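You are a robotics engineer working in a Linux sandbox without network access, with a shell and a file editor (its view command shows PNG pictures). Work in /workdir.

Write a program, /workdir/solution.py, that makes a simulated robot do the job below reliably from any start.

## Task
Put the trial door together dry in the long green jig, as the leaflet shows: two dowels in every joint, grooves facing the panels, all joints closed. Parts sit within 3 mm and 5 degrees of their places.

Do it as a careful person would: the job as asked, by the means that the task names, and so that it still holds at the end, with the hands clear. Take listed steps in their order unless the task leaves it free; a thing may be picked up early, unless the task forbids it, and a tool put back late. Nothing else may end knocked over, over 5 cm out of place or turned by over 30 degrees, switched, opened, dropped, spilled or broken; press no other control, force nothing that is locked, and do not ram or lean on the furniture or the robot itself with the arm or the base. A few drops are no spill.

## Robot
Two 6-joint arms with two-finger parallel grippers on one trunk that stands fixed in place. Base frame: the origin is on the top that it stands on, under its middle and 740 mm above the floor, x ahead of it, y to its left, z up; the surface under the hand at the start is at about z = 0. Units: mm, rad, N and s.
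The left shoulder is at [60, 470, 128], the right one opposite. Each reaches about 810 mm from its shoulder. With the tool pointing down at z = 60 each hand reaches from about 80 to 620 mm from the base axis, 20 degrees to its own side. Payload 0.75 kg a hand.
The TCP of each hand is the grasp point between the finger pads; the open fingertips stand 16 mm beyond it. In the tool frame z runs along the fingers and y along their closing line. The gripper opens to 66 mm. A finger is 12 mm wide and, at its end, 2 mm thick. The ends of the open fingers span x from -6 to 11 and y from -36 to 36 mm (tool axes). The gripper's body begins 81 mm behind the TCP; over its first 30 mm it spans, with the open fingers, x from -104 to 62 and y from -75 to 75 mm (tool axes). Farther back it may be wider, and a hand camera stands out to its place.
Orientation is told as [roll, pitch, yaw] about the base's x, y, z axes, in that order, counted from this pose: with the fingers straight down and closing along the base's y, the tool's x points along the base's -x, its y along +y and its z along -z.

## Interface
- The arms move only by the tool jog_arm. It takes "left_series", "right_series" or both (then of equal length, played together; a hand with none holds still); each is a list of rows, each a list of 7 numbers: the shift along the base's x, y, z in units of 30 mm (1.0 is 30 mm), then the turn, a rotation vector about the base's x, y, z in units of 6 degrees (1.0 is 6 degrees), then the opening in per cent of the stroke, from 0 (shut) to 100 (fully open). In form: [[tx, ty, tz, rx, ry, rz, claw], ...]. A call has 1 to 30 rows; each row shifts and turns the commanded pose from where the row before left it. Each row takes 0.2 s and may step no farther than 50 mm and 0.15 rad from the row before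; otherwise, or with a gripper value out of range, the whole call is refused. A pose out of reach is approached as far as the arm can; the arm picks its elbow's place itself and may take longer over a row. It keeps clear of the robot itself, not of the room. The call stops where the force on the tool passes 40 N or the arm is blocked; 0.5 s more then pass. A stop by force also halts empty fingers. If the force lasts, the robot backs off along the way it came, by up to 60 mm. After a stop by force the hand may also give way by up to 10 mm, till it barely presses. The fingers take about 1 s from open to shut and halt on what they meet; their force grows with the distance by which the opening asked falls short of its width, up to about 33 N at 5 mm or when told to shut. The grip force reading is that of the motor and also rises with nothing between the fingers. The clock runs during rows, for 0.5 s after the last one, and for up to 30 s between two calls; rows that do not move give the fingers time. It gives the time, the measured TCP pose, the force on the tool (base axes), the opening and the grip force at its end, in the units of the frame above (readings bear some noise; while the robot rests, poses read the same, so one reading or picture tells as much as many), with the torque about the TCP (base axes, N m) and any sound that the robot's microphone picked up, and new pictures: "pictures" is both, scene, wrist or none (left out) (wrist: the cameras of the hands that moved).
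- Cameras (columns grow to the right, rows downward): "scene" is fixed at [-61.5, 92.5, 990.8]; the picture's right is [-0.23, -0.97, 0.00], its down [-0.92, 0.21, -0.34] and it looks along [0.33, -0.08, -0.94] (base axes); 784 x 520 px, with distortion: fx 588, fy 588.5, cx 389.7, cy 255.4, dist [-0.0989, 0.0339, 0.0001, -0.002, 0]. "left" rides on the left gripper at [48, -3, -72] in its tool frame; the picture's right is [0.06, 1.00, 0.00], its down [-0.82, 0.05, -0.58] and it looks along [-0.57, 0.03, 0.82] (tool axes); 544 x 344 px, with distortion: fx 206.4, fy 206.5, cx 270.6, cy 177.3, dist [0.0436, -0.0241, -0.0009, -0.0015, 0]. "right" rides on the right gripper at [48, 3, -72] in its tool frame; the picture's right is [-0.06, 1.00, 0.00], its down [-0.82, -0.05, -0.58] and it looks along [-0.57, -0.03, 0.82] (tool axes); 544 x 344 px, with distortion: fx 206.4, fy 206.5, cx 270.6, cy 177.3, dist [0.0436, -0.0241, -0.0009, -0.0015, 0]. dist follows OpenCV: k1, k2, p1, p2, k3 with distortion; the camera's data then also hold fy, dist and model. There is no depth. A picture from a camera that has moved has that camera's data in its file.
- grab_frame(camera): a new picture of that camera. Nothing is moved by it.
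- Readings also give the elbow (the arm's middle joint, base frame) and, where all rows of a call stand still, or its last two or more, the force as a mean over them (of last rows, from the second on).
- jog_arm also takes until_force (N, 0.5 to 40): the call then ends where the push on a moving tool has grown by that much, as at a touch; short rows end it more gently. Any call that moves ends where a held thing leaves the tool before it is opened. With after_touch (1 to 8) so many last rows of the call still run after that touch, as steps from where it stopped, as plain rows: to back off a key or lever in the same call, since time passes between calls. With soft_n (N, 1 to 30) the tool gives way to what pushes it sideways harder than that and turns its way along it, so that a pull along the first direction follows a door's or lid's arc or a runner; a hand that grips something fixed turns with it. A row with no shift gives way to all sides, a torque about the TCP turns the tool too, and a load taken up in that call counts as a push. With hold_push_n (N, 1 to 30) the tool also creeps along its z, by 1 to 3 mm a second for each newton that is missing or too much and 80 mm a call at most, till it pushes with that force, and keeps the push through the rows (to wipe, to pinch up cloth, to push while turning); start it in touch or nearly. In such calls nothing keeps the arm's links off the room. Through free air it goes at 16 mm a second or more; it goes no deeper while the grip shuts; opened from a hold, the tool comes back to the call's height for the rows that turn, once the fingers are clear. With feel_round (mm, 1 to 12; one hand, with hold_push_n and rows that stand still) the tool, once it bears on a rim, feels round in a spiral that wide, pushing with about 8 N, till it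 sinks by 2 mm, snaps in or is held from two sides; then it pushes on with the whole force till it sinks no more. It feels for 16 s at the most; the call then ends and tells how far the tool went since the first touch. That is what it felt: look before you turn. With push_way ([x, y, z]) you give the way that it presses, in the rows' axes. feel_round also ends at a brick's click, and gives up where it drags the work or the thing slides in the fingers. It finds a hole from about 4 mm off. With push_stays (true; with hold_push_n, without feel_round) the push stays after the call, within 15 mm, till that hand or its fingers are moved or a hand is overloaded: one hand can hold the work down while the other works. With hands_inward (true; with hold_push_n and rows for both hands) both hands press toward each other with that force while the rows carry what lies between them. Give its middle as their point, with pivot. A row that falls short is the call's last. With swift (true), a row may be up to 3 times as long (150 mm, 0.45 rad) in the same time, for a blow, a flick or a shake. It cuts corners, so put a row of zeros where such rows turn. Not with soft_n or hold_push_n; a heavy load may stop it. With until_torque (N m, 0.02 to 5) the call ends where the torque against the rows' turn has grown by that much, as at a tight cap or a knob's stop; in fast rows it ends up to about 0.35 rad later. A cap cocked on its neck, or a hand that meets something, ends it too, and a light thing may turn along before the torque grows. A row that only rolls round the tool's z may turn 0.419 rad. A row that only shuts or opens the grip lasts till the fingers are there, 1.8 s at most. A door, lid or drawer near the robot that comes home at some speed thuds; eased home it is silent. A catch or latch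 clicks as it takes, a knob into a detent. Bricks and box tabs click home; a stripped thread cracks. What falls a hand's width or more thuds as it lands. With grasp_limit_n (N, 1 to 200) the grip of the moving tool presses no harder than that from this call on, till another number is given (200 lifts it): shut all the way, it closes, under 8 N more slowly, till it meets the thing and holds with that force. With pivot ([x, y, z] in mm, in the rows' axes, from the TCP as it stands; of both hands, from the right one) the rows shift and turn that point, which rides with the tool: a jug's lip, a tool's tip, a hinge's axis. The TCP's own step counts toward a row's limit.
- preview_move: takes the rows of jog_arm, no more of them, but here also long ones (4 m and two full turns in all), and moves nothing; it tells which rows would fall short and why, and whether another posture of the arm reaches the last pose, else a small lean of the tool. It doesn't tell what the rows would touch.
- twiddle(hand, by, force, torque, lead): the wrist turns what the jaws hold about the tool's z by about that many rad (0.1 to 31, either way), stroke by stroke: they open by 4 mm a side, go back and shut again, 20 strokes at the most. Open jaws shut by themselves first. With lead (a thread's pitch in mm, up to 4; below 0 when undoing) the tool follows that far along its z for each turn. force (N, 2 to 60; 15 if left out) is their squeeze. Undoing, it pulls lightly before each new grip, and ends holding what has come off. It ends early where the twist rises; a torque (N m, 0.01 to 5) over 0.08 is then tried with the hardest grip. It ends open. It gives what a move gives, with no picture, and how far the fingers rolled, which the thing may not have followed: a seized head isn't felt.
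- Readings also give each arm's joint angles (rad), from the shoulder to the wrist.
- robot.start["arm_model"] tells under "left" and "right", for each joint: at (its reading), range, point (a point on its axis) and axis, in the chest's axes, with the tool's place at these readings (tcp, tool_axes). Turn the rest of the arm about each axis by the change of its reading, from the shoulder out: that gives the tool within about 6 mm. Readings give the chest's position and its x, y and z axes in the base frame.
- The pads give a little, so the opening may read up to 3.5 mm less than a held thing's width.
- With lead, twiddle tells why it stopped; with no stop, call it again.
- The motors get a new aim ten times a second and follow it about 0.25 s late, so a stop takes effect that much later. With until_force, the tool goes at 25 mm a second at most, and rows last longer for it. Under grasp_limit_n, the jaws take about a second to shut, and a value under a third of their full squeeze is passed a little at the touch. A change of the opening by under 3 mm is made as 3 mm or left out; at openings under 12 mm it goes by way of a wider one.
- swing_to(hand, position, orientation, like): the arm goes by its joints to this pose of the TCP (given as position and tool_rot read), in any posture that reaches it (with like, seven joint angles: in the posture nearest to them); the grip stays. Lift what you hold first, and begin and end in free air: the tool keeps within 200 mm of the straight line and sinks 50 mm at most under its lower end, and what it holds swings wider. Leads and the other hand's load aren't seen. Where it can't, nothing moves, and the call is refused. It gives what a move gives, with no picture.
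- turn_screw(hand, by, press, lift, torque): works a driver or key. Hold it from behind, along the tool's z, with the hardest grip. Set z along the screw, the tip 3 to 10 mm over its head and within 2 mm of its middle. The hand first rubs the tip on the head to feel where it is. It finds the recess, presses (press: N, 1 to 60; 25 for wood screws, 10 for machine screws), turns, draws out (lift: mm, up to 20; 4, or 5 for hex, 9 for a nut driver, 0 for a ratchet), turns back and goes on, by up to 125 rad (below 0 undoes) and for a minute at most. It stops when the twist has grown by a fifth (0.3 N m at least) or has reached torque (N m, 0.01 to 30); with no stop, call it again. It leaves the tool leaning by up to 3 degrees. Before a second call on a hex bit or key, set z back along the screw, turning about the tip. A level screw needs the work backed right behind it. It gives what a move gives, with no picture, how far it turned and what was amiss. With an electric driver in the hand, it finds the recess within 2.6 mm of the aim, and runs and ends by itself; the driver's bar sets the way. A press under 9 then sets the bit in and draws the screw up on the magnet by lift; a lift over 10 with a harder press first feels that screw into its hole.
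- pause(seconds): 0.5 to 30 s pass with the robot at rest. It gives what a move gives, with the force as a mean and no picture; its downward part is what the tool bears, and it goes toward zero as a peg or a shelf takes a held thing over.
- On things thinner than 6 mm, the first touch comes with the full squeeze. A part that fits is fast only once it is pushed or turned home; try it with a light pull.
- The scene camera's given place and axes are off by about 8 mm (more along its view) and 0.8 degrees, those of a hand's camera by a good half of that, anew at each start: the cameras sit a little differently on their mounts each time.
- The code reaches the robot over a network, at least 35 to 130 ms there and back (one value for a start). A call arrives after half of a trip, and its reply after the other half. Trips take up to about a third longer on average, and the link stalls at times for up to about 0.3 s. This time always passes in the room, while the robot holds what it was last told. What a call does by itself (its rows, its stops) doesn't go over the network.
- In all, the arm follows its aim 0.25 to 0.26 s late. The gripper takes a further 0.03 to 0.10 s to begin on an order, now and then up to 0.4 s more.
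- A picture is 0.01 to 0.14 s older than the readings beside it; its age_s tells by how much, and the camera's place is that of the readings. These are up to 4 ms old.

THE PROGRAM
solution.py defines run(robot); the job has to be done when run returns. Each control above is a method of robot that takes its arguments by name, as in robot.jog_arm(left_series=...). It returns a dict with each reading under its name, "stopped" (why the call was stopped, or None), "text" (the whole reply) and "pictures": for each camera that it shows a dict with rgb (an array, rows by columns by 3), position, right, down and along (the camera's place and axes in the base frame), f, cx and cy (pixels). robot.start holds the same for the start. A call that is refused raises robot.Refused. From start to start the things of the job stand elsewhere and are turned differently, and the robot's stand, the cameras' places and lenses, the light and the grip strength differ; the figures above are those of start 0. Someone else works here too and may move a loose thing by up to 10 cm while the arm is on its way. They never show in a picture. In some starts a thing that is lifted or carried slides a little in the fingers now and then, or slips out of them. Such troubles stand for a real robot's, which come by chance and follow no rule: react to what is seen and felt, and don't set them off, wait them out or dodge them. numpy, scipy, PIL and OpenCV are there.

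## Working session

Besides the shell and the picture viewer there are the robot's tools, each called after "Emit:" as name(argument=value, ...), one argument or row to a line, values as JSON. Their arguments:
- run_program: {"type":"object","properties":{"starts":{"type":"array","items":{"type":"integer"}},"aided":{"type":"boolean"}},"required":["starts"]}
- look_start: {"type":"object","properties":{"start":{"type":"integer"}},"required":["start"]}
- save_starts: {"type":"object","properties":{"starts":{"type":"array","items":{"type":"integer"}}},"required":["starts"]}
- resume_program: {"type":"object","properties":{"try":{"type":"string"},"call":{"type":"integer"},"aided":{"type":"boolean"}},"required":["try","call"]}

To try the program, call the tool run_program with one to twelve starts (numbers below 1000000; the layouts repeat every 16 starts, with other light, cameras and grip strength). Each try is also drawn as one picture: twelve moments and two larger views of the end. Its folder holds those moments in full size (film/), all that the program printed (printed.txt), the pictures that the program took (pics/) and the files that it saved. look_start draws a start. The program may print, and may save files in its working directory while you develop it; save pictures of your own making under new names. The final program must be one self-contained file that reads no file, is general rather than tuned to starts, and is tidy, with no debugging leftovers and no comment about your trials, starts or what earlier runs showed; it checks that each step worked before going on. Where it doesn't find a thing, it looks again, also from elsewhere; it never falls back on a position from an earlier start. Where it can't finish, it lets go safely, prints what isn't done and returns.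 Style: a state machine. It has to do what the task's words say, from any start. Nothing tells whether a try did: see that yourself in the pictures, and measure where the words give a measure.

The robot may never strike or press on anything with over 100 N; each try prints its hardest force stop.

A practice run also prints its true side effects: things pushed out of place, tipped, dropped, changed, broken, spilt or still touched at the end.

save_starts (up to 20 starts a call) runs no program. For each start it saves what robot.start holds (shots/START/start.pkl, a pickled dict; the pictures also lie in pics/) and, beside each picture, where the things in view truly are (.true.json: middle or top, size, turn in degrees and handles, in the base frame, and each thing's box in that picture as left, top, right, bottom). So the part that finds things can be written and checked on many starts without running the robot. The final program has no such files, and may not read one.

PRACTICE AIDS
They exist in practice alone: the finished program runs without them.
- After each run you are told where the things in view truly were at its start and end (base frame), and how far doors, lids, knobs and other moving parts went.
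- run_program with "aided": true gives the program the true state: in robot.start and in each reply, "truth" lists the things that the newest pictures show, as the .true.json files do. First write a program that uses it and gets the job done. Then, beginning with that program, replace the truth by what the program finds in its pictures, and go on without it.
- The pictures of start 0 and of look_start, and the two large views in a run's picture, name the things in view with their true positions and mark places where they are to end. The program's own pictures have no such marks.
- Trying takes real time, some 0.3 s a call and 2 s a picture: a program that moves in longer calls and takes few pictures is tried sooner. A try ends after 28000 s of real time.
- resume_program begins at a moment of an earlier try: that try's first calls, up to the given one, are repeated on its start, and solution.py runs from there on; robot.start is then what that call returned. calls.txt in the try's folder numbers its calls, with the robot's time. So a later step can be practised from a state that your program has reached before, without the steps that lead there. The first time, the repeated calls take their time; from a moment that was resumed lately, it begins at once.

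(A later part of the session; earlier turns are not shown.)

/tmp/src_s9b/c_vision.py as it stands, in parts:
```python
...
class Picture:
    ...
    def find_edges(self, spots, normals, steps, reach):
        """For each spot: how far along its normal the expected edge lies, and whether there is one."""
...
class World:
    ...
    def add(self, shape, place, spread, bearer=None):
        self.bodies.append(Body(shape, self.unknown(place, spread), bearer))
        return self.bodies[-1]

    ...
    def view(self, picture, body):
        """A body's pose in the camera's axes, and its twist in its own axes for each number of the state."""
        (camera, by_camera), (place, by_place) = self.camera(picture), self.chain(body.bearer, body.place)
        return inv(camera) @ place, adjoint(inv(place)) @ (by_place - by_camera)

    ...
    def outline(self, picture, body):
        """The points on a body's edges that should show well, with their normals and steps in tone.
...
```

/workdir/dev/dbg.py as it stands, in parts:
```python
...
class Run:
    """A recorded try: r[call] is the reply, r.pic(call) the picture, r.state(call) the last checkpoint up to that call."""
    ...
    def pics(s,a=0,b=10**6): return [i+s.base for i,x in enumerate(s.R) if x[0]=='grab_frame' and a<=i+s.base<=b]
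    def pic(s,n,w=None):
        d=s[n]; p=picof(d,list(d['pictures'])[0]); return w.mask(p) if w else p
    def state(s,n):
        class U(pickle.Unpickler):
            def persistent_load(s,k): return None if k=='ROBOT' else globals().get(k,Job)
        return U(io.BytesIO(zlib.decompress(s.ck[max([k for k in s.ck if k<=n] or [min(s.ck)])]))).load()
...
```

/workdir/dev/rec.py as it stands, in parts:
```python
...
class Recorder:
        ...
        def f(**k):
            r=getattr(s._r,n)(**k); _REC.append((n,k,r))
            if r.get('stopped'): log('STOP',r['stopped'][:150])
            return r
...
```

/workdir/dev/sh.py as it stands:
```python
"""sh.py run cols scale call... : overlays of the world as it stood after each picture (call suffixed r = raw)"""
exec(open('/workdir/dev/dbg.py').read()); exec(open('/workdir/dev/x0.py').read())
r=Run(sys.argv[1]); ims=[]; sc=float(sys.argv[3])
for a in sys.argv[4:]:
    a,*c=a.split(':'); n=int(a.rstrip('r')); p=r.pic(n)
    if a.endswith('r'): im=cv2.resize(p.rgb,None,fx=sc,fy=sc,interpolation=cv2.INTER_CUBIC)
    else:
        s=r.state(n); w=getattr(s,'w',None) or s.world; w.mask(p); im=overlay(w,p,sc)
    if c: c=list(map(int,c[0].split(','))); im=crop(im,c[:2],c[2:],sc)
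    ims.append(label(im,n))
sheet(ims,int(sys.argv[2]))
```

```bash
cd /workdir && for s in 16 19 20 21 22 26 27 28 30; do echo "=== $s"; grep -n 'TROUBLE\|RESULT' runs/033_start$s/log.txt | grep -v 'dowel under\|bottom rail' | sed 's/  */ /g' | cut -c1-120 | head -24; done
```

```text
=== 16
589:[384] RESULT right stile [ 2.95 1.2 15.71 -0.49 0.85 -0.31] 0.86
609:[405] RESULT right stile [ 0.34 0.15 0.07 -0.19 0.1 -0.39] 0.69
701:[451] TROUBLE slide the panel does not find the groove
741:[472] TROUBLE slide the panel does not find the groove
830:[519] RESULT right panel [-0.7 0.14 2.6 0.07 -0.24 0.29] 0.77
831:[519] TROUBLE check the part is not home
882:[548] RESULT right panel [ 1.18 1.48 1.9 -0.75 0.47 0. ] 0.93
883:[548] TROUBLE check the part is not home
915:[568] TROUBLE lower the part does not enter
933:[578] TROUBLE lower the part does not enter
953:[589] TROUBLE lower the part does not enter
968:[598] TROUBLE lower the part does not enter
990:[610] TROUBLE lower the part does not enter
1010:[621] TROUBLE lower the part does not enter
1089:[661] TROUBLE slide the panel does not find the groove
1240:[732] TROUBLE poise the part cannot be brought into line
1322:[771] TROUBLE slide the part cannot be brought into line
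1457:[836] RESULT right panel [-0.55 0.79 0.15 0.03 -0.13 -0.29] 0.92
1531:[879] RESULT muntin [-0.38 0.98 12.9 -0.34 -0.16 0.1 ] 0.74
1551:[896] RESULT muntin [-0.01 -0.38 0.79 -0.05 0.13 -0.49] 0.84
1631:[936] TROUBLE slide the part cannot be brought into line
1693:[965] TROUBLE slide the part cannot be brought into line
1842:[1041] TROUBLE poise the part cannot be brought into line
1985:[1113] TROUBLE poise the part cannot be brought into line
=== 19
36:[27] TROUBLE take_stock not all parts are seen
587:[380] RESULT right stile [ 0.16 0.78 14.73 -0.29 0.01 -0.06] 0.86
606:[400] RESULT right stile [-0.11 0.18 0.05 -0.12 -0.06 -0.05] 0.82
716:[456] RESULT right panel [ 1.8 -0.32 -1.52 0.37 0.54 -0.26] 0.84
731:[466] TROUBLE hoist a move was cut short
780:[503] TROUBLE slide the panel does not find the groove
834:[534] RESULT muntin [ 0.02 0.08 16.44 -0.08 -0.11 -0.23] 0.76
848:[548] RESULT muntin [ 0.86 0.21 0.11 -0.13 0.15 -0.31] 0.79
963:[606] TROUBLE slide the part cannot be brought into line
1043:[644] TROUBLE slide the part cannot be brought into line
1126:[687] TROUBLE lower the part does not enter
1150:[700] TROUBLE lower the part does not enter
1180:[716] TROUBLE lower the part does not enter
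1229:[741] TROUBLE lower the part does not enter
1246:[751] TROUBLE lower the part does not enter
1265:[762] TROUBLE lower the part does not enter
1291:[776] TROUBLE lower the part does not enter
1310:[787] TROUBLE lower the part does not enter
1367:[816] TROUBLE slide the part cannot be brought into line
1457:[859] TROUBLE slide the part cannot be brought into line
1585:[925] TROUBLE poise the part cannot be brought into line
1754:[1007] TROUBLE poise the part cannot be brought into line
=== 20
519:[339] RESULT right stile [ 0.49 -0.59 14.64 0.16 0.13 -0.19] 0.88
538:[359] RESULT right stile [-0.32 0.07 0.15 -0.04 -0.11 -0.15] 0.81
665:[425] RESULT right panel [-0.41 -0.14 1.65 -0.23 -0.14 -0.17] 0.9
792:[493] RESULT muntin [ 0.19 0.73 15.72 -0.28 0.02 0.28] 0.73
814:[511] RESULT muntin [ 0.75 0.41 0.25 -0.3 0.25 0.47] 0.7
915:[558] TROUBLE slide the part cannot be brought into line
993:[593] TROUBLE slide the part cannot be brought into line
1181:[687] TROUBLE poise the part cannot be brought into line
1207:[700] TROUBLE slide the panel does not find the groove
1274:[731] TROUBLE slide the part cannot be brought into line
1406:[798] TROUBLE poise the part cannot be brought into line
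1569:[877] TROUBLE poise the part cannot be brought into line
=== 21
482:[322] RESULT left stile [-0.18 -0.28 6.99 0.11 -0.03 -0.11] 0.95
494:[334] RESULT left stile [-0.78 -0.11 0.12 0.06 -0.21 -0.09] 0.97
618:[395] TROUBLE slide the part cannot be brought into line
712:[440] TROUBLE slide the part cannot be brought into line
781:[472] TROUBLE slide the part cannot be brought into line
834:[496] TROUBLE slide the part cannot be brought into line
898:[525] TROUBLE slide the part cannot be brought into line
968:[560] TROUBLE slide the panel does not find the groove
1079:[615] TROUBLE slide the part cannot be brought into line
=== 22
559:[360] RESULT left stile [-2.92 -0.08 6.91 0. -0.94 -0.03] 0.91
570:[371] RESULT left stile [-0.58 -0.36 -0.03 0.09 -0.23 -0.15] 0.92
704:[436] TROUBLE slide the part cannot be brought into line
817:[489] TROUBLE slide the part cannot be brought into line
877:[516] TROUBLE slide the part cannot be brought into line
1088:[618] TROUBLE poise the part cannot be brought into line
1212:[678] RESULT left panel [ 0.63 1.17 0.92 -0.03 0.12 -0.11] 0.88
1290:[723] RESULT muntin [-0.26 0.68 14.54 -0.31 -0.16 0.09] 0.9
1302:[735] RESULT muntin [ 0.42 -0.06 0.1 -0.1 0.06 0.01] 0.91
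1404:[788] RESULT right panel [ 1.4 -1.2 2.39 0.54 0.35 0.07] 0.86
1405:[788] TROUBLE check the part is not home
1486:[832] RESULT right panel [ 1.38 -1.23 0.34 0.55 0.42 0.02] 0.85
1599:[897] RESULT right stile [-1.05 -0.33 15.63 0.06 -0.37 0.31] 0.84
1621:[919] RESULT right stile [-0.05 0.19 0.02 -0.16 0.09 0.84] 0.76
1682:[958] RESULT dowel in the left stile [ 0.04 0.33 0. -0.63 0.06 0. ] 1
1748:[1001] RESULT dowel in the left stile [ 0.11 -0.01 0. 0.02 0.24 -0. ] 1
1814:[1044] RESULT dowel in the muntin [ 0.16 -0.3 0. 0.75 0.38 0. ] 1
1875:[1081] TROUBLE press the fingers found nothing to press on
1878:[1081] RESULT dowel in the muntin [ 0.52 -0.23 15.72 0.16 0.83 0.01] 1
1886:[1090] RESULT dowel in the muntin [ 0.27 -0.06 0. 0.16 0.83 0.01] 1
1955:[1134] RESULT dowel in the right stile [-0.12 0.16 0.04 -0.4 -0.23 0.03] 1
2026:[1182] RESULT dowel in the right stile [-0.04 0.32 0.04 -0.83 -0.09 0.06] 1
2042:[1189] RESULT left stile [13.28 0.36 -0.39 0.1 4.04 0.57] 0.86
2051:[1197] TROUBLE straighten the fingers did not close on the part
=== 26
530:[344] RESULT right stile [ 5.58 -0.46 15.73 0.07 1.71 0.07] 0.8
551:[365] RESULT right stile [-0.73 -0.12 0.39 -0.05 -0.14 0.63] 0.8
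631:[403] TROUBLE slide the part cannot be brought into line
680:[426] TROUBLE slide the part cannot be brought into line
773:[474] RESULT right panel [ 0.19 0.74 2.29 -0.73 0.02 -0.66] 0.88
774:[474] TROUBLE check the part is not home
847:[515] RESULT right panel [-1.12 -0.59 1.78 -0.1 -0.31 -0.04] 0.95
935:[565] RESULT muntin [ 0.17 1.06 16.69 -0.39 -0. -0.06] 0.77
959:[584] RESULT muntin [-0.2 0.3 0.3 -0.22 -0.11 -0.13] 0.74
1025:[616] TROUBLE slide the part cannot be brought into line
1074:[640] TROUBLE slide the part cannot be brought into line
1216:[712] TROUBLE poise the part cannot be brought into line
1252:[731] TROUBLE slide the panel does not find the groove
1333:[769] TROUBLE slide the part cannot be brought into line
1362:[784] TROUBLE slide the panel does not find the groove
1502:[853] TROUBLE poise the part cannot be brought into line
=== 27
507:[334] RESULT left stile [-1.57 0.53 13.43 -0.26 -0.59 -0.07] 0.94
522:[349] RESULT left stile [-0.24 -0.54 0.11 0.08 -0.17 -0.12] 0.93
628:[401] TROUBLE slide the panel does not find the groove
708:[445] RESULT left panel [-0.14 -2.64 0.66 0.52 -0.01 -0.06] 0.87
785:[490] RESULT muntin [-1.55 1.21 15.48 -0.44 -0.54 0.18] 0.89
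797:[501] RESULT muntin [ 0.45 0. 0.11 -0.09 0.07 0.21] 0.88
911:[557] TROUBLE slide the panel does not find the groove
943:[573] TROUBLE slide the panel does not find the groove
1027:[615] RESULT right panel [ 0.17 -2.87 2.16 1.07 0.03 -0.25] 0.91
1028:[615] TROUBLE check the part is not home
1072:[640] RESULT right panel [ 0.66 0.62 0.99 0.21 0.24 -0.06] 0.86
1169:[698] RESULT right stile [ 0.37 0.59 14.22 -0.29 0.03 0.18] 0.86
1191:[720] RESULT right stile [-0.66 0.36 0.2 -0.28 -0.3 0.59] 0.72
1247:[755] RESULT dowel in the left stile [ 0.08 -0.03 0. 0.08 0.15 0. ] 1
1314:[798] RESULT dowel in the left stile [-0.01 0.01 0. -0.01 -0.04 0. ] 1
1371:[835] TROUBLE press the fingers found nothing to press on
1374:[835] RESULT dowel in the muntin [ 0.29 -0.18 13.96 0.33 0.32 -0. ] 1
1381:[843] RESULT dowel in the muntin [ 0.16 -0.14 0. 0.33 0.32 -0. ] 1
1448:[883] RESULT dowel in the muntin [-0.18 -0.04 0.04 0.15 -0.36 -0.01] 1
1510:[923] RESULT dowel in the right stile [-0.19 0.06 0.04 -0.18 -0.45 0.02] 1
1577:[968] TROUBLE press the fingers found nothing to press on
1580:[968] RESULT dowel in the right stile [ 1.18 0.22 16.55 0.02 -0.5 0.01] 1
1587:[976] TROUBLE press the fingers found nothing to press on
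1590:[976] RESULT dowel in the right stile [ 1.18 0.22 16.55 0.02 -0.5 0.01] 1
=== 28
527:[345] RESULT left stile [-1.23 0.2 8.54 -0.08 -0.43 -0.2 ] 0.94
541:[359] RESULT left stile [-0.33 -0.45 -0.07 0.12 -0.16 -0.28] 0.93
672:[421] TROUBLE slide the part cannot be brought into line
709:[439] TROUBLE slide the panel does not find the groove
786:[480] RESULT left panel [ 0.2 -1.6 2.75 1.12 -0.14 -0.04] 0.84
787:[480] TROUBLE check the part is not home
841:[515] RESULT left panel [-0.2 0.58 2.84 0.12 0.01 -0.38] 0.85
842:[515] TROUBLE check the part is not home
896:[546] RESULT left panel [ 1.21 0.83 3.22 -0.07 0.4 -0.02] 0.68
897:[546] TROUBLE check the part is not home
934:[567] TROUBLE lower the part does not enter
975:[589] RESULT left panel [ 1.18 0.45 3.21 0.04 0.34 -0.08] 0.9
976:[589] TROUBLE check the part is not home
1016:[612] RESULT left panel [ 3.4 2.11 3.45 -0.39 1.08 0.01] 0.7
1017:[612] TROUBLE check the part is not home
1053:[633] RESULT left panel [ 1.89 1.54 2.74 -0.31 0.59 -0.04] 0.72
1054:[633] TROUBLE check the part is not home
1100:[660] RESULT left panel [ 3.98 2.48 3.42 -0.62 1.27 -0.03] 0.73
1101:[660] TROUBLE check the part is not home
1202:[715] TROUBLE slide the part cannot be brought into line
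1256:[742] TROUBLE lower the part does not enter
1300:[764] TROUBLE lower the part does not enter
1318:[774] TROUBLE lower the part does not enter
1339:[785] TROUBLE lower the part does not enter
=== 30
493:[326] RESULT left stile [-1.47 0.39 6.89 -0.14 -0.49 -0.07] 0.97
504:[337] RESULT left stile [-0.5 -0.18 0.01 0.04 -0.19 0.03] 0.97
617:[398] RESULT left panel [-0.63 -0.99 0.72 -0.09 -0.14 -0.19] 0.78
697:[445] RESULT muntin [-0.26 -0.76 14.79 0.16 -0.16 0.09] 0.93
709:[456] RESULT muntin [ 0.58 -0.46 -0. 0.07 0.09 0.17] 0.91
771:[489] TROUBLE slide the panel does not find the groove
801:[505] TROUBLE slide the panel does not find the groove
944:[574] TROUBLE poise the part cannot be brought into line
996:[601] TROUBLE slide the panel does not find the groove
1086:[641] TROUBLE slide the part cannot be brought into line
1146:[669] TROUBLE slide the panel does not find the groove
1259:[724] TROUBLE slide the part cannot be brought into line
```

```bash
cd /workdir && dev/lq 033_start28 360 600 | head -150
```

```text
[362] wider 118.0 -25 0.98
[364] ## hoist left panel t=903
[367] wider 118.0 -25 0.93
[367] held 55 [ 0.73 -15.6 6.51 -0.42 -0.25 -0.29]
[373] wider 118.0 -5 0.96
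[373] held [ 0.57 -18.25 6.55 -1.03 -0.22 -0.19]
[383] wider 118.0 25 0.7
[383] align [-0.73 -2.64 0.92 -1.4 -0.07 -0.51]
[393] wider 118.0 -25 0.95
[393] align [-0.56 -7.22 -0.54 -2.29 -0.48 0.27]
[403] wider 118.0 -5 0.93
[403] align [-0.14 -3.7 0.71 -1.4 0.06 0.17]
[411] wider 118.0 5 0.72
[411] align [-3.03 0.44 1.05 -1.71 0.28 -0.17]
[421] align [-2.57 -0.23 2.85 -0.55 0.58 -0.13]
[421] TROUBLE slide the part cannot be brought into line
[421] ## back_off left panel t=982
[426] wider 118.0 -5 0.97
[426] held [ -0.01 -51.4 12.37 -12.61 -0.04 -0.17]
[430] wider 118.0 -25 0.94
[430] align [ 1.64 -11.36 -4.05 -3.75 -0.24 0.07]
[435] wider 42.0 25 0.84
[435] align [-0.57 -0.53 1.46 -0.6 0.33 0.04]
[437] slid blind [ 2.43 2.56 -1.56 3.18 -0.07 -0.26] [ -5.44 -10.49 -3.1 ]
[439] wider 42.0 25 0.87
[439] slid [ 2.43 -2.79 -4.24 1.26 -0.07 -0.27] [ 2.25 -6.08] [ -5.44 -10.49 -3.1 ]
[439] TROUBLE slide the panel does not find the groove
[439] ## back_off left panel t=1011
[444] wider 42.0 5 0.6
[444] wider 118.0 5 0.95
[444] held [ 0.5 -56.78 15.24 -14.62 -0.24 0.01]
[449] align [ 0.34 1.08 -1.22 0.78 0.52 -0.25]
[452] slid blind [2.64 3.49 1.32 3.23 0.11 0.02] [ -6.72 -12.73 -3.18]
[454] wider 42.0 25 0.73
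[454] slid [ 2.03 -0.51 -1.06 1.9 0.21 0.1 ] [ 2.57 -5.48] [ -6.72 -12.73 -3.18]
[457] wider 42.0 25 0.66
[457] slid [ 2.3 0.44 -0.73 -0.11 -0.03 -0.06] [2.23 0.72] [-3.77 -7.83 -0.36]
[467] wider 42.0 -25 0.79
[467] align [ 1.56 -0.43 0. -0.03 0.04 0.38]
[470] align [0.51 0.17 0. 0.22 0.37 0.09]
[471] lower [1.57 0.9 7.79 0.65 0.3 0.06] [-0.79 -2.88 5.01]
[472] lower 0 [1.19 0.29 2.77 0.29 0.53 0.05] [0.97 0.83 7.21]
[473] pushed [-0.84 -3.17 2.12 -0.18 -0.3 0.05] [-1.72 -2.67] [-1.65 -3.6 -1.3 ]
[476] seen [ 0.04 1.23 2.59 1.18 -0.51 0.1 ]
[480] wider 118.0 5 0.84
[480] RESULT left panel [ 0.2 -1.6 2.75 1.12 -0.14 -0.04] 0.84
[480] TROUBLE check the part is not home
[480] ## regrip left panel t=1078
[492] ## lift left panel t=1119
[496] wider 42.0 -25 0.68
[502] wider 42.0 5 0.78
[502] align [-1.5 0.54 -0.54 0.04 0.62 -0.16]
[505] align [-1.07 0.95 -0.82 0.13 0.65 -0.13]
[506] lower [-0.55 0.15 3.86 -0.03 0.48 -0.12] [ 1.33 -2.97 5.19]
[507] lower 0 [-0.99 -0.24 2.7 0.05 0.56 -0.18] [-3.28 3.15 5.29]
[508] pushed [-2.3 -0.27 2.67 -0.35 -0.18 -0.27] [-2.86 0.85] [-0.94 -0.24 -1.25]
[511] wider 42.0 25 0.89
[511] seen [-3.02 0.32 2.82 -0.15 -0.04 -0.33]
[515] wider 42.0 5 0.94
[515] RESULT left panel [-0.2 0.58 2.84 0.12 0.01 -0.38] 0.85
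[515] TROUBLE check the part is not home
[515] ## regrip left panel t=1148
[518] ## lift left panel t=1156
[528] align [-1.57 1.3 -1.49 0.53 0.84 -0.11]
[532] align [-1.35 1.49 0. 0.8 0.68 -0.11]
[536] align [-0.99 0.44 -0.4 0.57 0.6 -0.09]
[537] lower [-0.43 0.85 3.53 0.7 0.64 -0.08] [-0.97 3.02 1.75]
[538] lower 0 [-0.1 1.23 2.85 0.77 0.68 0.02] [ 1.83 -1.05 11.99]
[539] pushed [-1.98 -1.18 2.64 -0.34 -0.22 -0.25] [-2.67 -0.13] [ 2.48 -4.69 2.38]
[542] wider 42.0 5 0.93
[542] seen [-2.64 -0.68 2.88 -0.11 -0.11 -0.27]
[546] RESULT left panel [ 1.21 0.83 3.22 -0.07 0.4 -0.02] 0.68
[546] TROUBLE check the part is not home
[546] ## regrip left panel t=1190
[549] ## lift left panel t=1197
[553] wider 42.0 -5 0.55
[561] align [-1.67 0.96 -1.31 0.2 0.87 -0.07]
[564] align [-0.47 1.03 0. 0.8 0.49 -0.09]
[565] lower [0.27 2.59 3.45 1.06 0.63 0.04] [-2.37 5.83 0.97]
[566] lower 0 [0.24 3.03 3.24 1.19 0.75 0.15] [-4.05 7.22 5.57]
[567] lower 1.2 [0.07 3.16 3.49 1.2 0.95 0.2 ] [-4.39 4.66 2.97]
[567] TROUBLE lower the part does not enter
[567] ## lift left panel t=1223
[576] align [-1.39 0.72 0. 0.39 0.79 -0.06]
[579] wider 42.0 25 0.74
[579] align [-0.14 0.71 0. 0.75 0.44 -0.02]
[580] lower [0.4 1.79 3.32 0.94 0.56 0.12] [-4.46 7.6 -0.98]
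[581] lower 0 [0.19 1.77 3.12 0.94 0.65 0.12] [-0.8 2.3 8.44]
[582] pushed [-3.08 -0.19 3.24 -0.18 -0.04 -0.28] [-3.19 0.38] [ 1.22 -2.63 -1.04]
[585] wider 42.0 5 0.64
[585] seen [-3.32 -0.33 2.93 -0.15 -0.01 -0.27]
[589] wider 42.0 5 0.8
[589] RESULT left panel [ 1.18 0.45 3.21 0.04 0.34 -0.08] 0.9
[589] TROUBLE check the part is not home
[589] ## regrip left panel t=1251
[592] ## lift left panel t=1259
[599] wider 42.0 5 0.77
[599] align [-1.7 1.1 -0. 0.18 0.65 -0.07]
```

```bash
cd /workdir && python3 - <<'E'
exec(open('dev/dbg.py').read())
r=Run('033_start28'); print(r.pics(470,600))
E
python3 dev/sh.py 033_start28 2 1.7 545r 546r 545 546
```

```text
[470, 475, 476, 479, 480, 488, 489, 495, 496, 501, 502, 504, 505, 510, 511, 514, 515, 521, 522, 527, 528, 531, 532, 535, 536, 541, 542, 545, 546, 552, 553, 560, 561, 563, 564, 570, 571, 575, 576, 578, 579, 584, 585, 588, 589, 595, 596, 598, 599]
```

View /workdir/pics/a.png

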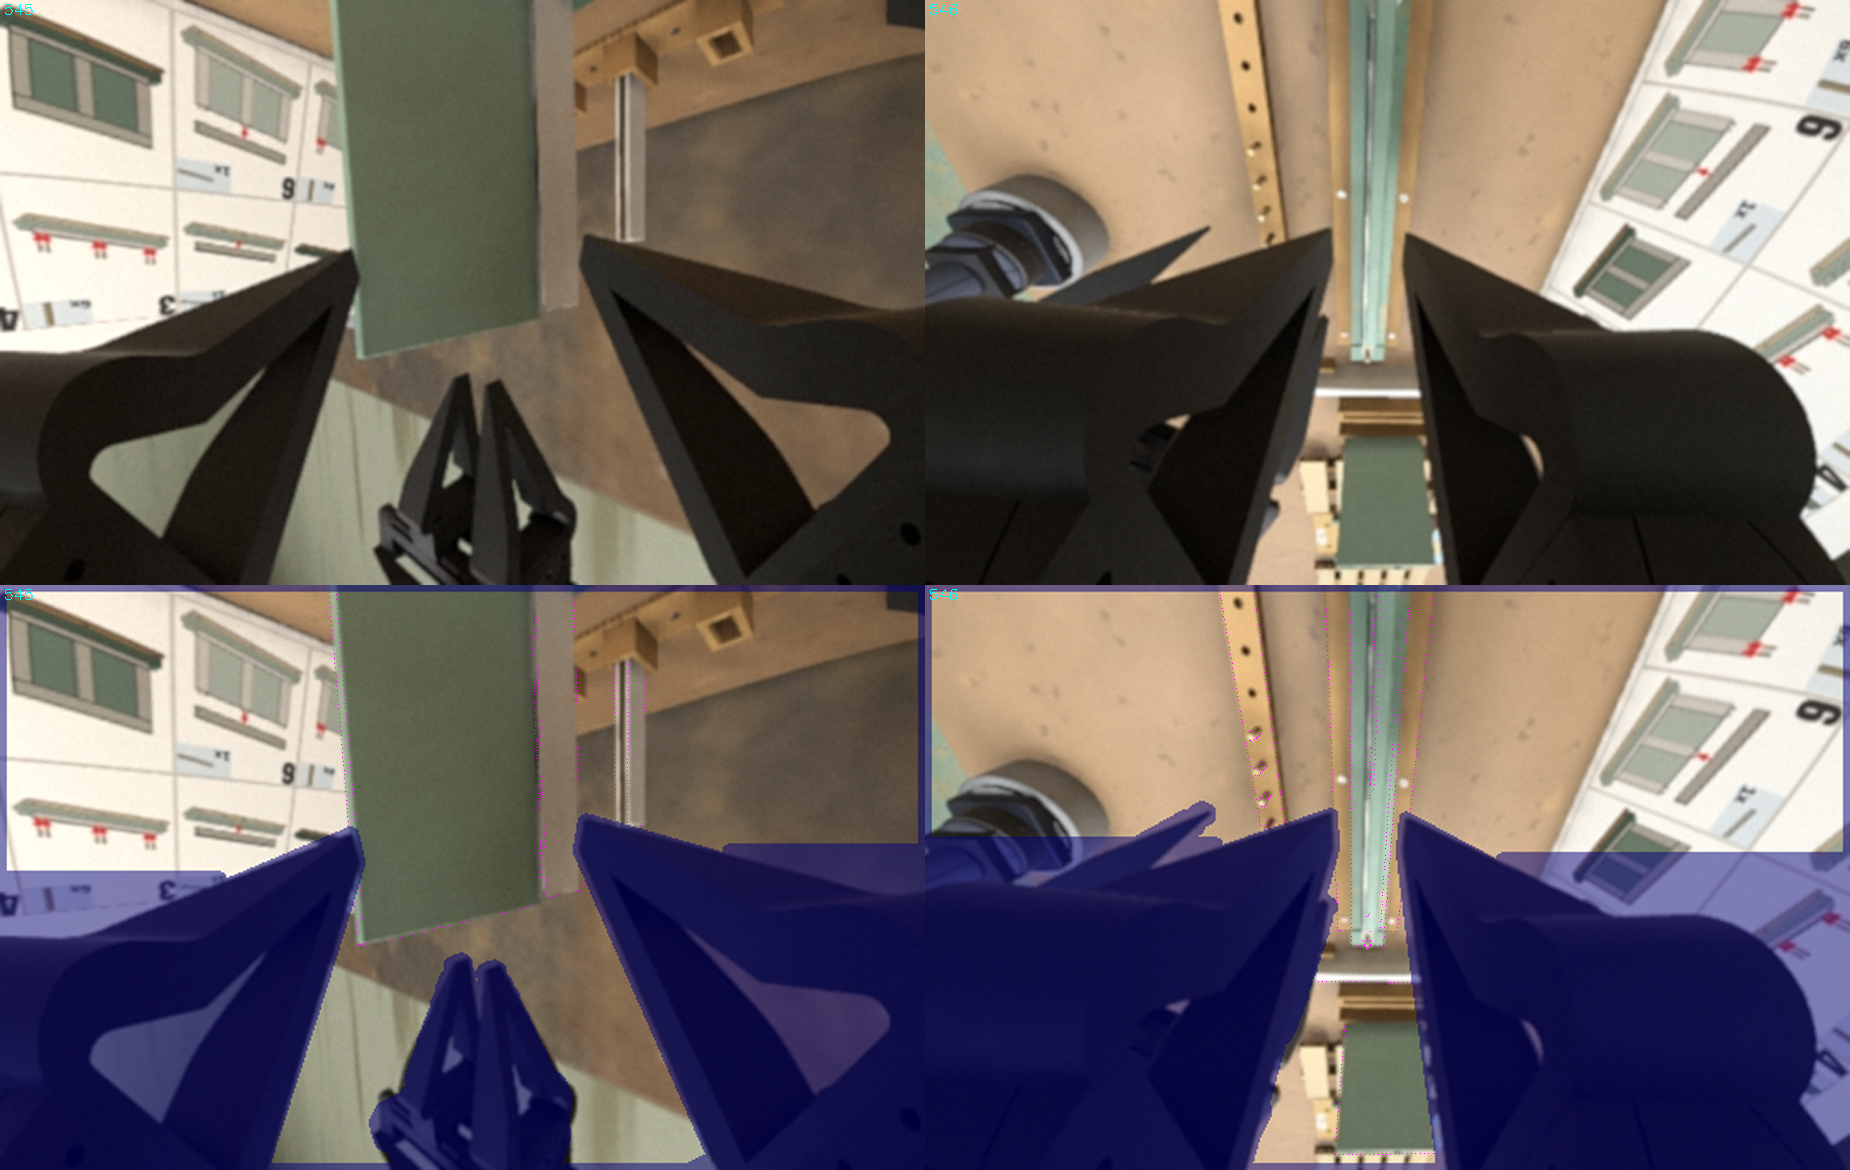

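```bash
cd /workdir && python3 dev/sh.py 033_start28 3 6 545r:320,170,50,50 546r:262,50,50,50 546r:262,150,50,50 541r:320,170,50,50 541r:290,50,50,50 542r:262,50,50,50; tail -5 runs/033_start28/printed.txt; ls runs/033_start28 runs/033_start28/film
```

```text
Not done: left panel - the panel does not find the groove
state None left panel done 8
runs/033_start28:
calls.txt
ck.00
ck.01
film
film.png
log.txt
pics
printed.txt
rec.00
rec.01
rec.02
solution.py

runs/033_start28/film:
00_0s.png
01_43s.png
02_128s.png
03_211s.png
04_297s.png
05_419s.png
06_580s.png
07_799s.png
08_1046s.png
09_1294s.png
10_1511s.png
11_1697s.png
```

View /workdir/pics/a.png

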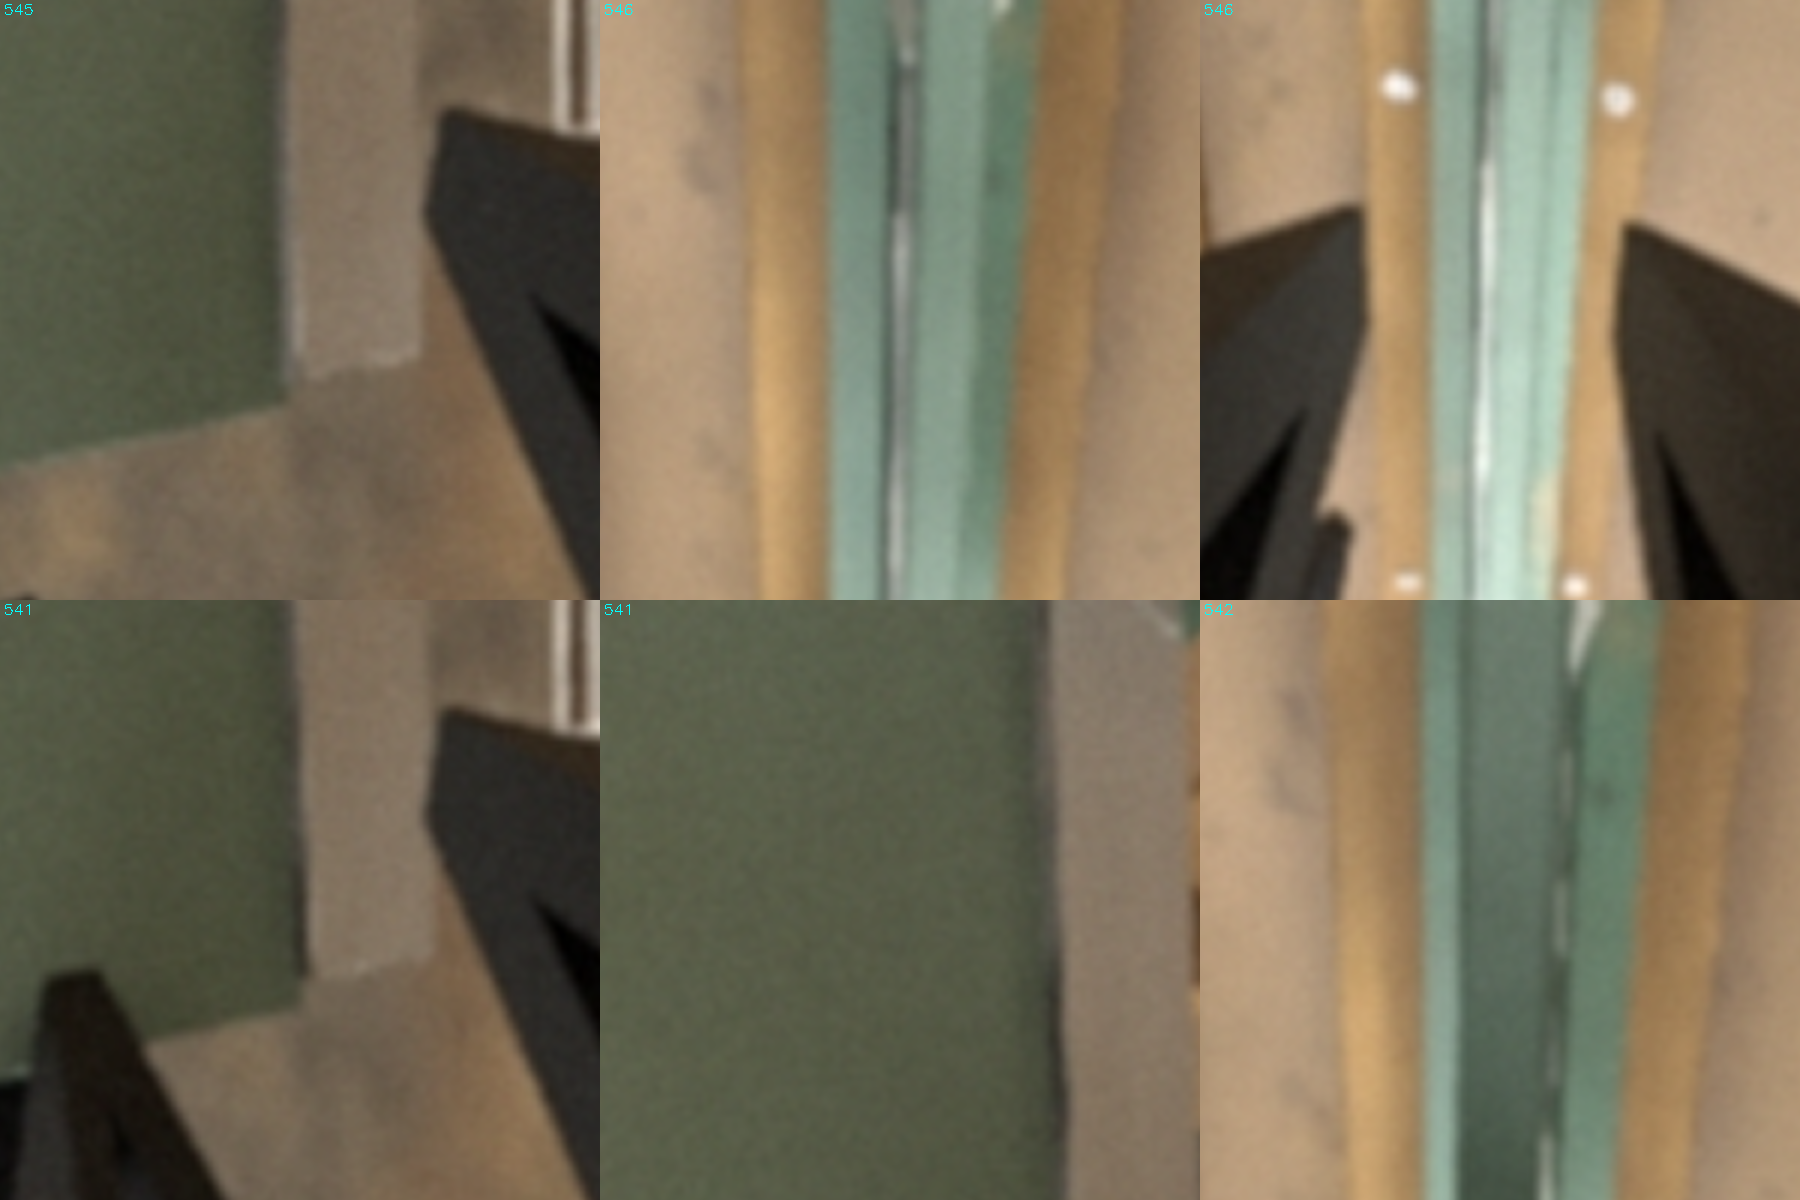

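```bash
cd /workdir && cat > dev/t_size.py <<'E'
"""mean outward residual (mm) of the edges of held parts in the watcher's first picture"""
exec(open('/workdir/dev/dbg.py').read())
import re
def log(*a): pass
for name in sys.argv[1:]:
    r=Run(name); L=open(f'/workdir/runs/{name}/log.txt').read()
    seen=set()
    for m in re.finditer(r'\[(\d+)\] CHECKPOINT (slide|poise) (.*?) t=',L):
        n=int(m[1])
        if m[3] in seen or 'dowel' in m[3] or 'rail' in m[3]: continue
        seen.add(m[3]); j=r.state(n); w=j.world; p=r.pic(n-1,w); b=j.part
        pts,nor,st=w.outline(p,b); view=w.view(p,b)[0]
        spots,flow=w.flow(p,view,pts); off,found=p.find_edges(spots,nor,st,2.5)
        J=np.einsum('ni,nik->nk',nor,flow); W,H=b.shape.size[1:]; out=[]
        for sel,k,s in ((pts[:,1]>W/2-.01,1,1),(pts[:,1]<-W/2+.01,1,-1),(pts[:,2]>H-.01,2,1),(pts[:,2]<.01,2,-1)):
            sel=sel&found&(abs(J[:,k])>.25)
            out.append('%5.2f(%3d)'%(np.median(off[sel]/J[sel,k])*s if sel.any() else np.nan,sel.sum()))
        print(name,'%-12s'%m[3],*out)
E
dev/par2 dev/t_size.py 033_start16 033_start19 033_start20 033_start21 033_start22 033_start26 033_start27 033_start28 033_start30 | sort -k2,3
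```

```text
033_start16 left panel   -0.15( 38) -0.11( 86)  0.58( 21)  0.17( 65)
033_start19 left panel    0.02( 37) -0.27( 80)  0.80( 15)  0.04( 63)
033_start20 left panel   -0.03(130) -0.56( 42)  0.47( 10)  0.09( 57)
033_start21 left panel   -0.02(134) -0.31( 59)   nan(  0)  0.08( 38)
033_start22 left panel   -0.11(132) -0.11( 65)   nan(  0)  0.08( 45)
033_start26 left panel   -0.05( 59)  0.39( 84) -0.37( 16)  0.04( 67)
033_start27 left panel   -0.65( 36)   nan(  0)   nan(  0)  0.20( 20)
033_start28 left panel   -0.07(132) -0.19( 56)   nan(  0)  0.06( 42)
033_start30 left panel   -0.05(138) -0.17( 36)   nan(  0)  0.10( 36)
033_start21 left stile   -0.00(328) -0.33( 74)   nan(  0) -0.10( 22)
033_start22 left stile   -0.09(322) -0.68( 37)   nan(  0) -0.10( 18)
033_start27 left stile   -0.14(328) -0.44( 64)   nan(  0) -0.10( 18)
033_start28 left stile   -0.11(326) -0.44( 75)   nan(  0) -0.15( 22)
033_start30 left stile   -0.13(317) -0.23( 80)   nan(  0) -0.10( 21)
033_start27 muntin       -0.16( 75) -0.06(412)   nan(  0)  0.01( 23)
033_start22 muntin       -0.28( 86) -0.19(416)   nan(  0)  0.06( 22)
033_start30 muntin       -0.40( 75) -0.12(415)   nan(  0) -0.08( 26)
033_start19 muntin       -0.43( 66) -0.12(229)   nan(  0) -0.06( 22)
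033_start20 muntin       -0.50( 70) -0.18(229)   nan(  0) -0.25( 21)
033_start16 muntin       -0.59( 71) -0.04(230)   nan(  0)  0.11( 17)
033_start26 muntin       -0.81( 68) -0.15(229)   nan(  0) -0.03( 21)
033_start16 right panel  -0.13(  9) -0.21( 68)   nan(  0)  0.03( 41)
033_start19 right panel  -1.84(  3)  0.47( 23)   nan(  0) -0.01( 41)
033_start20 right panel  -0.10( 32) -0.23( 87) -0.15( 19) -0.02( 64)
033_start22 right panel  -0.01(168) -0.82( 53)  1.04( 11) -0.07( 32)
033_start26 right panel  -0.07( 42) -0.24( 87) -0.17( 20) -0.02( 63)
033_start27 right panel  -0.06(175) -1.22( 55) -0.08(  8)  0.02( 34)
033_start30 right panel   0.02(124) -0.25( 65)   nan(  0)  0.13( 29)
033_start16 right stile  -0.06( 60)  0.01( 91)   nan(  0)  0.04( 19)
033_start19 right stile  -0.12( 59) -0.04( 94)   nan(  0)  0.05( 21)
033_start20 right stile  -0.24( 59) -0.01( 93)   nan(  0)  0.05( 20)
033_start22 right stile  -0.06( 66) -0.02(102)   nan(  0)  0.06( 26)
033_start26 right stile  -0.04( 54) -0.02( 91)   nan(  0)  0.05( 20)
033_start27 right stile  -0.04( 62) -0.06( 99)   nan(  0)  0.02( 24)
```

```bash
cd /workdir && dev/lq 033_start27 365 445 | cut -c1-110; echo; dev/lq 033_start30 460 610 | cut -c1-110
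```

```text
[374] wider 118.0 5 0.8
[374] align [ 1.8 -2.54 1.12 -1.13 -0.56 -0.23]
[381] wider 118.0 5 0.87
[381] align [ 1.13 -6.36 -2.2 -2.95 0.14 -0.37]
[387] wider 118.0 -25 0.94
[387] align [-0.59 -7.16 -1.19 -3.03 0.14 0.36]
[397] wider 118.0 5 0.83
[397] align [-0.02 -0.79 1.79 -0.82 0.22 -0.09]
[399] slid blind [ 0.04 5.31 2.02 3.59 -0.08 -0.02] [-0.97 -1.9 0.41]
[401] wider 118.0 -5 0.94
[401] slid [ 1.07 -5.28 -2.55 0.05 -0.17 -0.18] [ 0.63 -5.41] [-0.97 -1.9 0.41]
[401] TROUBLE slide the panel does not find the groove
[401] ## back_off left panel t=940
[406] wider 42.0 5 0.78
[406] held [ -0.51 -36.48 4.19 -12.78 0.16 0.09]
[411] align [-1.35 1.59 -0.77 0.28 0.28 0.09]
[418] wider 42.0 5 0.82
[418] wider 118.0 5 0.93
[418] align [ 1.6 3.61 1.61 1.2 -0.08 -0.29]
[422] align [ 0.78 0.85 -0.55 0.75 -0.4 -0.07]
[425] slid blind [-0.65 4.77 -0.14 3.25 0.14 0.01] [-5.57 -9.18 -3.92]
[427] slid [-0.21 1.69 -2.37 2.44 0.17 -0.07] [ 0.22 -4.7 ] [-5.57 -9.18 -3.92]
[430] slid [-0.17 2.26 -3.4 0.15 0.04 0.08] [-0.05 1.88] [-0.73 -1.7 -0.32]
[435] align [ 0.96 -1.06 0. -0.35 -0.08 -0.21]
[436] lower [ 0.76 -1.58 1.54 -0.67 0.18 -0.21] [-5.99 -9.65 -1.18]
[437] lower 0 [ 0.92 -1.06 1.51 -0.53 0.38 -0.38] [-3.79 -7.59 6.77]
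[438] pushed [-1.66 -1.59 1.93 0.07 -0.24 0.24] [-2.36 -1.79] [ 2.08 3.69 -0.18]
[441] seen [-1.06 -2.44 1.83 -0.26 -0.29 0.25]
[445] RESULT left panel [-0.14 -2.64 0.66 0.52 -0.01 -0.06] 0.87

[462] ## hoist right panel t=1075
[465] held 55 [ 0.34 -1.57 1.97 -0.52 -0.17 -0.27]
[471] wider 42.0 5 0.68
[471] held [ 1.73 -0.47 1.24 -0.31 -0.58 -0.26]
[481] wider 118.0 5 0.84
[481] align [ 2.16 0.42 -0.61 0.52 -0.76 0.23]
[484] align [ 0.77 0.42 -0.11 0.54 -0.63 0.27]
[487] slid blind [ 2.39 1.1 1.02 3.13 -0.17 -0.24] [-4.1 -9.31 -3.03]
[489] wider 42.0 5 0.68
[489] slid [ 1.75 -3.34 -1.48 1.95 -0.02 -0.3 ] [ 1.69 -8.44] [-4.1 -9.31 -3.03]
[489] TROUBLE slide the panel does not find the groove
[489] ## back_off right panel t=1128
[494] wider 42.0 25 0.84
[494] held [ 2.44 6.07 0.05 1.62 -0.8 -0.15]
[497] wider 42.0 25 0.9
[497] align [-0.4 1.63 0.27 0.97 -0.11 -0.07]
[500] align [-0.39 1.68 0.18 0.68 0.32 -0.03]
[503] slid blind [ 2.88 0.81 2.15 3.32 -0.21 -0.49] [ -6.77 -12.9 -6.04]
[505] wider 42.0 -25 0.98
[505] slid [ 2.52 -3.15 0.33 2.24 -0.11 -0.54] [ 2.21 -9.02] [ -6.77 -12.9 -6.04]
[505] TROUBLE slide the panel does not find the groove
[505] ## back_off right panel t=1157
[510] wider 42.0 5 0.74
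[510] held [ 1.87 13.96 0.62 4.15 -0.61 -0.2 ]
[513] wider 42.0 25 0.93
[513] align [-1.16 1.29 0.33 1.14 -0.33 -0.05]
[516] wider 42.0 -5 0.94
[516] align [ 0.17 0.75 -0.36 0.63 -0.14 -0.09]
[519] slid blind [ 2.47 -0.53 2.3 3.15 0.13 -0.21] [ -5.71 -12.54 -4.38]
[521] wider 42.0 25 0.96
[521] slid [ 2.06 -1.73 1.27 2.9 0.21 -0.24] [ 2.59 -9.31] [ -5.71 -12.54 -4.38]
[524] wider 42.0 5 0.86
[524] slid [ -2.33 3.4 -16.68 0.99 0.56 -0.33] [-0.87 0.81] [ 6.77 10.28 6.24]
[534] wider 42.0 25 0.97
[534] align [-0.75 0.29 -5.13 0.52 -0.06 -0.02]
[544] wider 42.0 25 0.95
[544] wider 118.0 -5 0.81
[544] align [-1.96 2.4 -4.55 1.28 -0.06 0.01]
[554] wider 118.0 -5 0.85
[554] align [-1.79 1.61 -5.37 1.37 -0.14 0.09]
[564] wider 118.0 5 0.85
[564] align [-2.52 3.03 -5.46 2.24 -0.22 0.17]
[574] wider 118.0 5 0.87
[574] align [-2.3 2.61 -5.83 2.57 -0.67 0.06]
[574] TROUBLE poise the part cannot be brought into line
[574] ## back_off right panel t=1274
[579] wider 42.0 5 0.84
[579] wider 118.0 -25 0.92
[579] held [ 0.02 37.76 3.82 12.37 -0.03 -0.26]
[589] wider 42.0 -5 0.96
[589] align [-2.2 0.79 -8.89 -0.44 0.25 0.3 ]
[593] align [-1.05 0.42 -1.18 0.1 -0.07 0.14]
[595] slid blind [ -3.21 -1.54 -19.01 2.76 0.15 -0.36] [ 1.48 2.7 -1.64]
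[597] wider 42.0 25 0.85
[597] slid [ -4.15 4.77 -15.65 4.5 0.09 -0.11] [-3.91 -7. ] [ 1.48 2.7 -1.64]
[601] wider 42.0 25 0.28
[601] slid [-10.77 -17.76 3.27 0.92 -0.75 -0.15] [-12.73 -20.16] [ 0.36 1.48 -0.86]
[601] TROUBLE slide the panel does not find the groove
[601] ## back_off right panel t=1324
[606] wider 118.0 25 0.67
[606] held [-0.66 18.14 0.68 6.45 0.27 -0.32]
[610] wider 118.0 5 0.56
[610] align [ 0.2 -5.01 -2.87 -1.55 0.1 -0.09]
```

```bash
cd /workdir && dev/lr 033_start22 1182 1330 120 | grep -v 'lead\|nudge' | head -120
```

```text
[1182] ## check dowel in the right stile t=2447
[1182] RESULT dowel in the right stile [-0.04 0.32 0.04 -0.83 -0.09 0.06] 1
[1182] ## choose dowel in the right stile t=2447
[1182] ## revisit left stile t=2447
[1183] watch right 180 45 82 12
[1187] wider 118.0 5 0.67
[1187] look [0.55 0.79 0. 0. 0. 0.67 0.5 0.1 ]
[1187] wider 42.0 25 0.81
[1187] look door 0.81
[1187] ## check left stile t=2462
[1189] look [0.83 0.78 0. 0. 0. 0.81 0.72 0.79]
[1189] wider 42.0 25 0.86
[1189] look door 0.86
[1189] RESULT left stile [13.28 0.36 -0.39 0.1 4.04 0.57] 0.86
[1189] ## straighten left stile t=2462
[1197] width 0.0 19.7
[1197] TROUBLE straighten the fingers did not close on the part
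[1197] ## let_go left stile t=2479
[1199] ## revisit left stile t=2482
[1199] ## check left stile t=2482
[1201] wider 118.0 5 0.83
[1201] look [0.75 0.81 0. 0. 0. 0.83 0. 0.1 ]
[1201] wider 42.0 5 0.92
[1201] look door 0.92
[1201] RESULT left stile [ 0.46 0.65 -0.01 0.04 0.09 0.42] 0.92
[1201] ## choose left stile t=2482
[1201] ## revisit muntin t=2482
[1205] watch right 180 45 82 12
[1209] look [0.64 0.83 0. 0. 0. 0.92 0.92 0.78 0.52]
[1209] wider 42.0 -5 0.64
[1209] look door 0.64
[1209] ## check muntin t=2516
[1211] look [0.77 0.83 0. 0. 0. 0.98 0.94 0.68 0.63]
[1211] look door 0.6
[1211] RESULT muntin [ 0.63 0.57 0.42 -0.19 0.21 0.11] 0.6
[1211] ## choose muntin t=2516
[1211] ## revisit right stile t=2516
[1214] watch left 180 45 72 12
[1218] wider 118.0 -5 0.94
[1218] look [0.72 0.82 0. 0. 0. 0.94 0.8 0.75]
[1218] look door 0.77
[1218] ## check right stile t=2547
[1220] wider 118.0 -5 0.97
[1220] look [0.77 0.82 0. 0. 0. 0.97 0.81 0.92]
[1220] look door 0.72
[1220] RESULT right stile [ 0.72 1.21 -0.11 -0.39 0.23 -0.48] 0.72
[1220] ## straighten right stile t=2547
[1223] width 11.0 27.3
[1225] look [0.84 0.81 0. 0. 0. 0.91 0.62 0.56]
[1225] look load 0.7
[1233] rocked [-0.77 0.35 -1.14 -0.65 -0.68 -0.14]
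[1239] ## release right stile t=2585
[1241] ## check right stile t=2588
[1243] look [0.73 0.82 0. 0. 0. 0.93 0.92 0.88]
[1243] look door 0.77
[1243] RESULT right stile [ 0.35 0.61 -0.34 -0.23 0.13 0.35] 0.77
[1243] ## choose right stile t=2588
[1243] grip right 20 0 33 12.7 40
[1243] grip right 20 0 36 12.6 47
[1243] ## reach top rail t=2588
[1247] look [0.87 0. ]
[1247] wider 346.0 -25 0.99
[1247] look part 0.99
[1247] ## grasp top rail t=2608
[1251] width 11.2 26.7
[1251] ## hoist top rail t=2615
[1254] look [0.67 0.5 ]
[1254] look load 0.74
[1254] tops [array([0., 0., 0.]), array([0., 0., 0.]), array([0., 0., 0.])]
[1254] held 130 [ 0.1 0.26 0.04 0.69 -0.35 -0.57]
[1254] ## carry top rail t=2620
[1257] watch left 180 45 72 34
[1261] wider 118.0 -5 0.98
[1261] wider 118.0 -5 0.86
[1261] wider 42.0 -25 0.92
[1261] look [0.8 0.7 0.94 0. 0. 0. 0. 0. 0. 0.97 0.98 0.72 0.86 0.92 0.84 0. 0.88 0.71 0.85 0. ]
[1261] look load 0.83
[1261] tops [array([-0.02, -0.1 , 0.1 ]), array([ 2.03, -0.37, 0.1 ]), array([ 0.93, 2.16, -0.33])]
[1261] held [ 0.07 0.18 -0.46 0.43 0.01 -0.45]
[1261] ## poise top rail t=2639
[1271] wider 42.0 -25 0.81
[1271] wider 118.0 5 0.87
[1271] wider 42.0 25 0.72
[1271] wider 118.0 25 0.75
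[1271] wider 42.0 -25 0.75
[1271] look [0.85 0.68 0.97 0. 0. 0. 0. 0. 0. 0.81 0.87 0.72 0.75 0.75 0.91 0. 0.68 0.22 0. 0. ]
[1271] look load 0.85
[1271] tops [array([ 6.41, 0.23, -0.15]), array([ 9.37, -1.31, -0.7 ]), array([ 4.32, 0.31, -0.7 ])]
[1271] align [-5.71 1.7 2.54 0.85 -0.39 0.16]
[1279] wider 42.0 -25 0.78
[1279] wider 118.0 -5 0.75
[1279] wider 42.0 5 0.75
[1279] wider 118.0 5 0.84
[1279] wider 42.0 -25 0.79
[1279] look [0.8 0.67 0.96 0. 0. 0. 0. 0. 0. 0.78 0.75 0.75 0.84 0.79 0.88 0. 0.7 0.17 0. 0.9 ]
[1279] look load 0.81
[1279] tops [array([11.34, -0.1 , 0.21]), array([5.31, 7.56, 2.68]), array([15.18, -2.6 , -1.8 ])]
[1279] align [-3.8 -1.14 2.11 0.38 -0.78 -0.09]
[1288] wider 42.0 -5 0.68
[1288] wider 42.0 25 0.87
[1288] wider 118.0 5 0.79
[1288] look [0.79 0.69 0.95 0. 0. 0. 0. 0. 0. 0.68 0.79 0.87 0.79 0.91 0.87 0. 0.45 0.15 0.5 0.17]
[1288] look load 0.82
[1288] tops [array([13.45, -0.05, 0.16]), array([10.36, 6.46, 2.28]), array([17.57, -7.89, -2.65])]
[1288] align [-3.58 2.22 1.9 0.05 -0.49 0.11]
[1297] wider 42.0 25 0.86
[1297] wider 42.0 5 0.73
[1297] wider 118.0 -5 0.93
[1297] wider 42.0 5 0.69
[1297] look [0.81 0.71 0.93 0. 0. 0. 0. 0. 0. 0.86 0.62 0.73 0.93 0.69 0.7 0. 0.74 0. 0. 0.89]
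[1297] look load 0.82
[1297] tops [array([16.61, -0.06, 0.05]), array([14.27, 5.6 , 1.77]), array([22.9 , -7.57, -3.22])]
[1297] align [-4.68 1.11 1.48 0.11 -0.87 0.13]
[1303] wider 42.0 5 0.72
[1303] wider 118.0 5 0.68
[1303] wider 42.0 -25 0.73
[1303] wider 118.0 5 0.96
[1303] wider 42.0 -25 0.66
[1303] look [0.84 0.71 0.96 0. 0. 0. 0. 0. 0. 0.72 0.68 0.73 0.96 0.66 0.75 0. 0.55 0.1 0. 0.33]
[1303] look load 0.83
```

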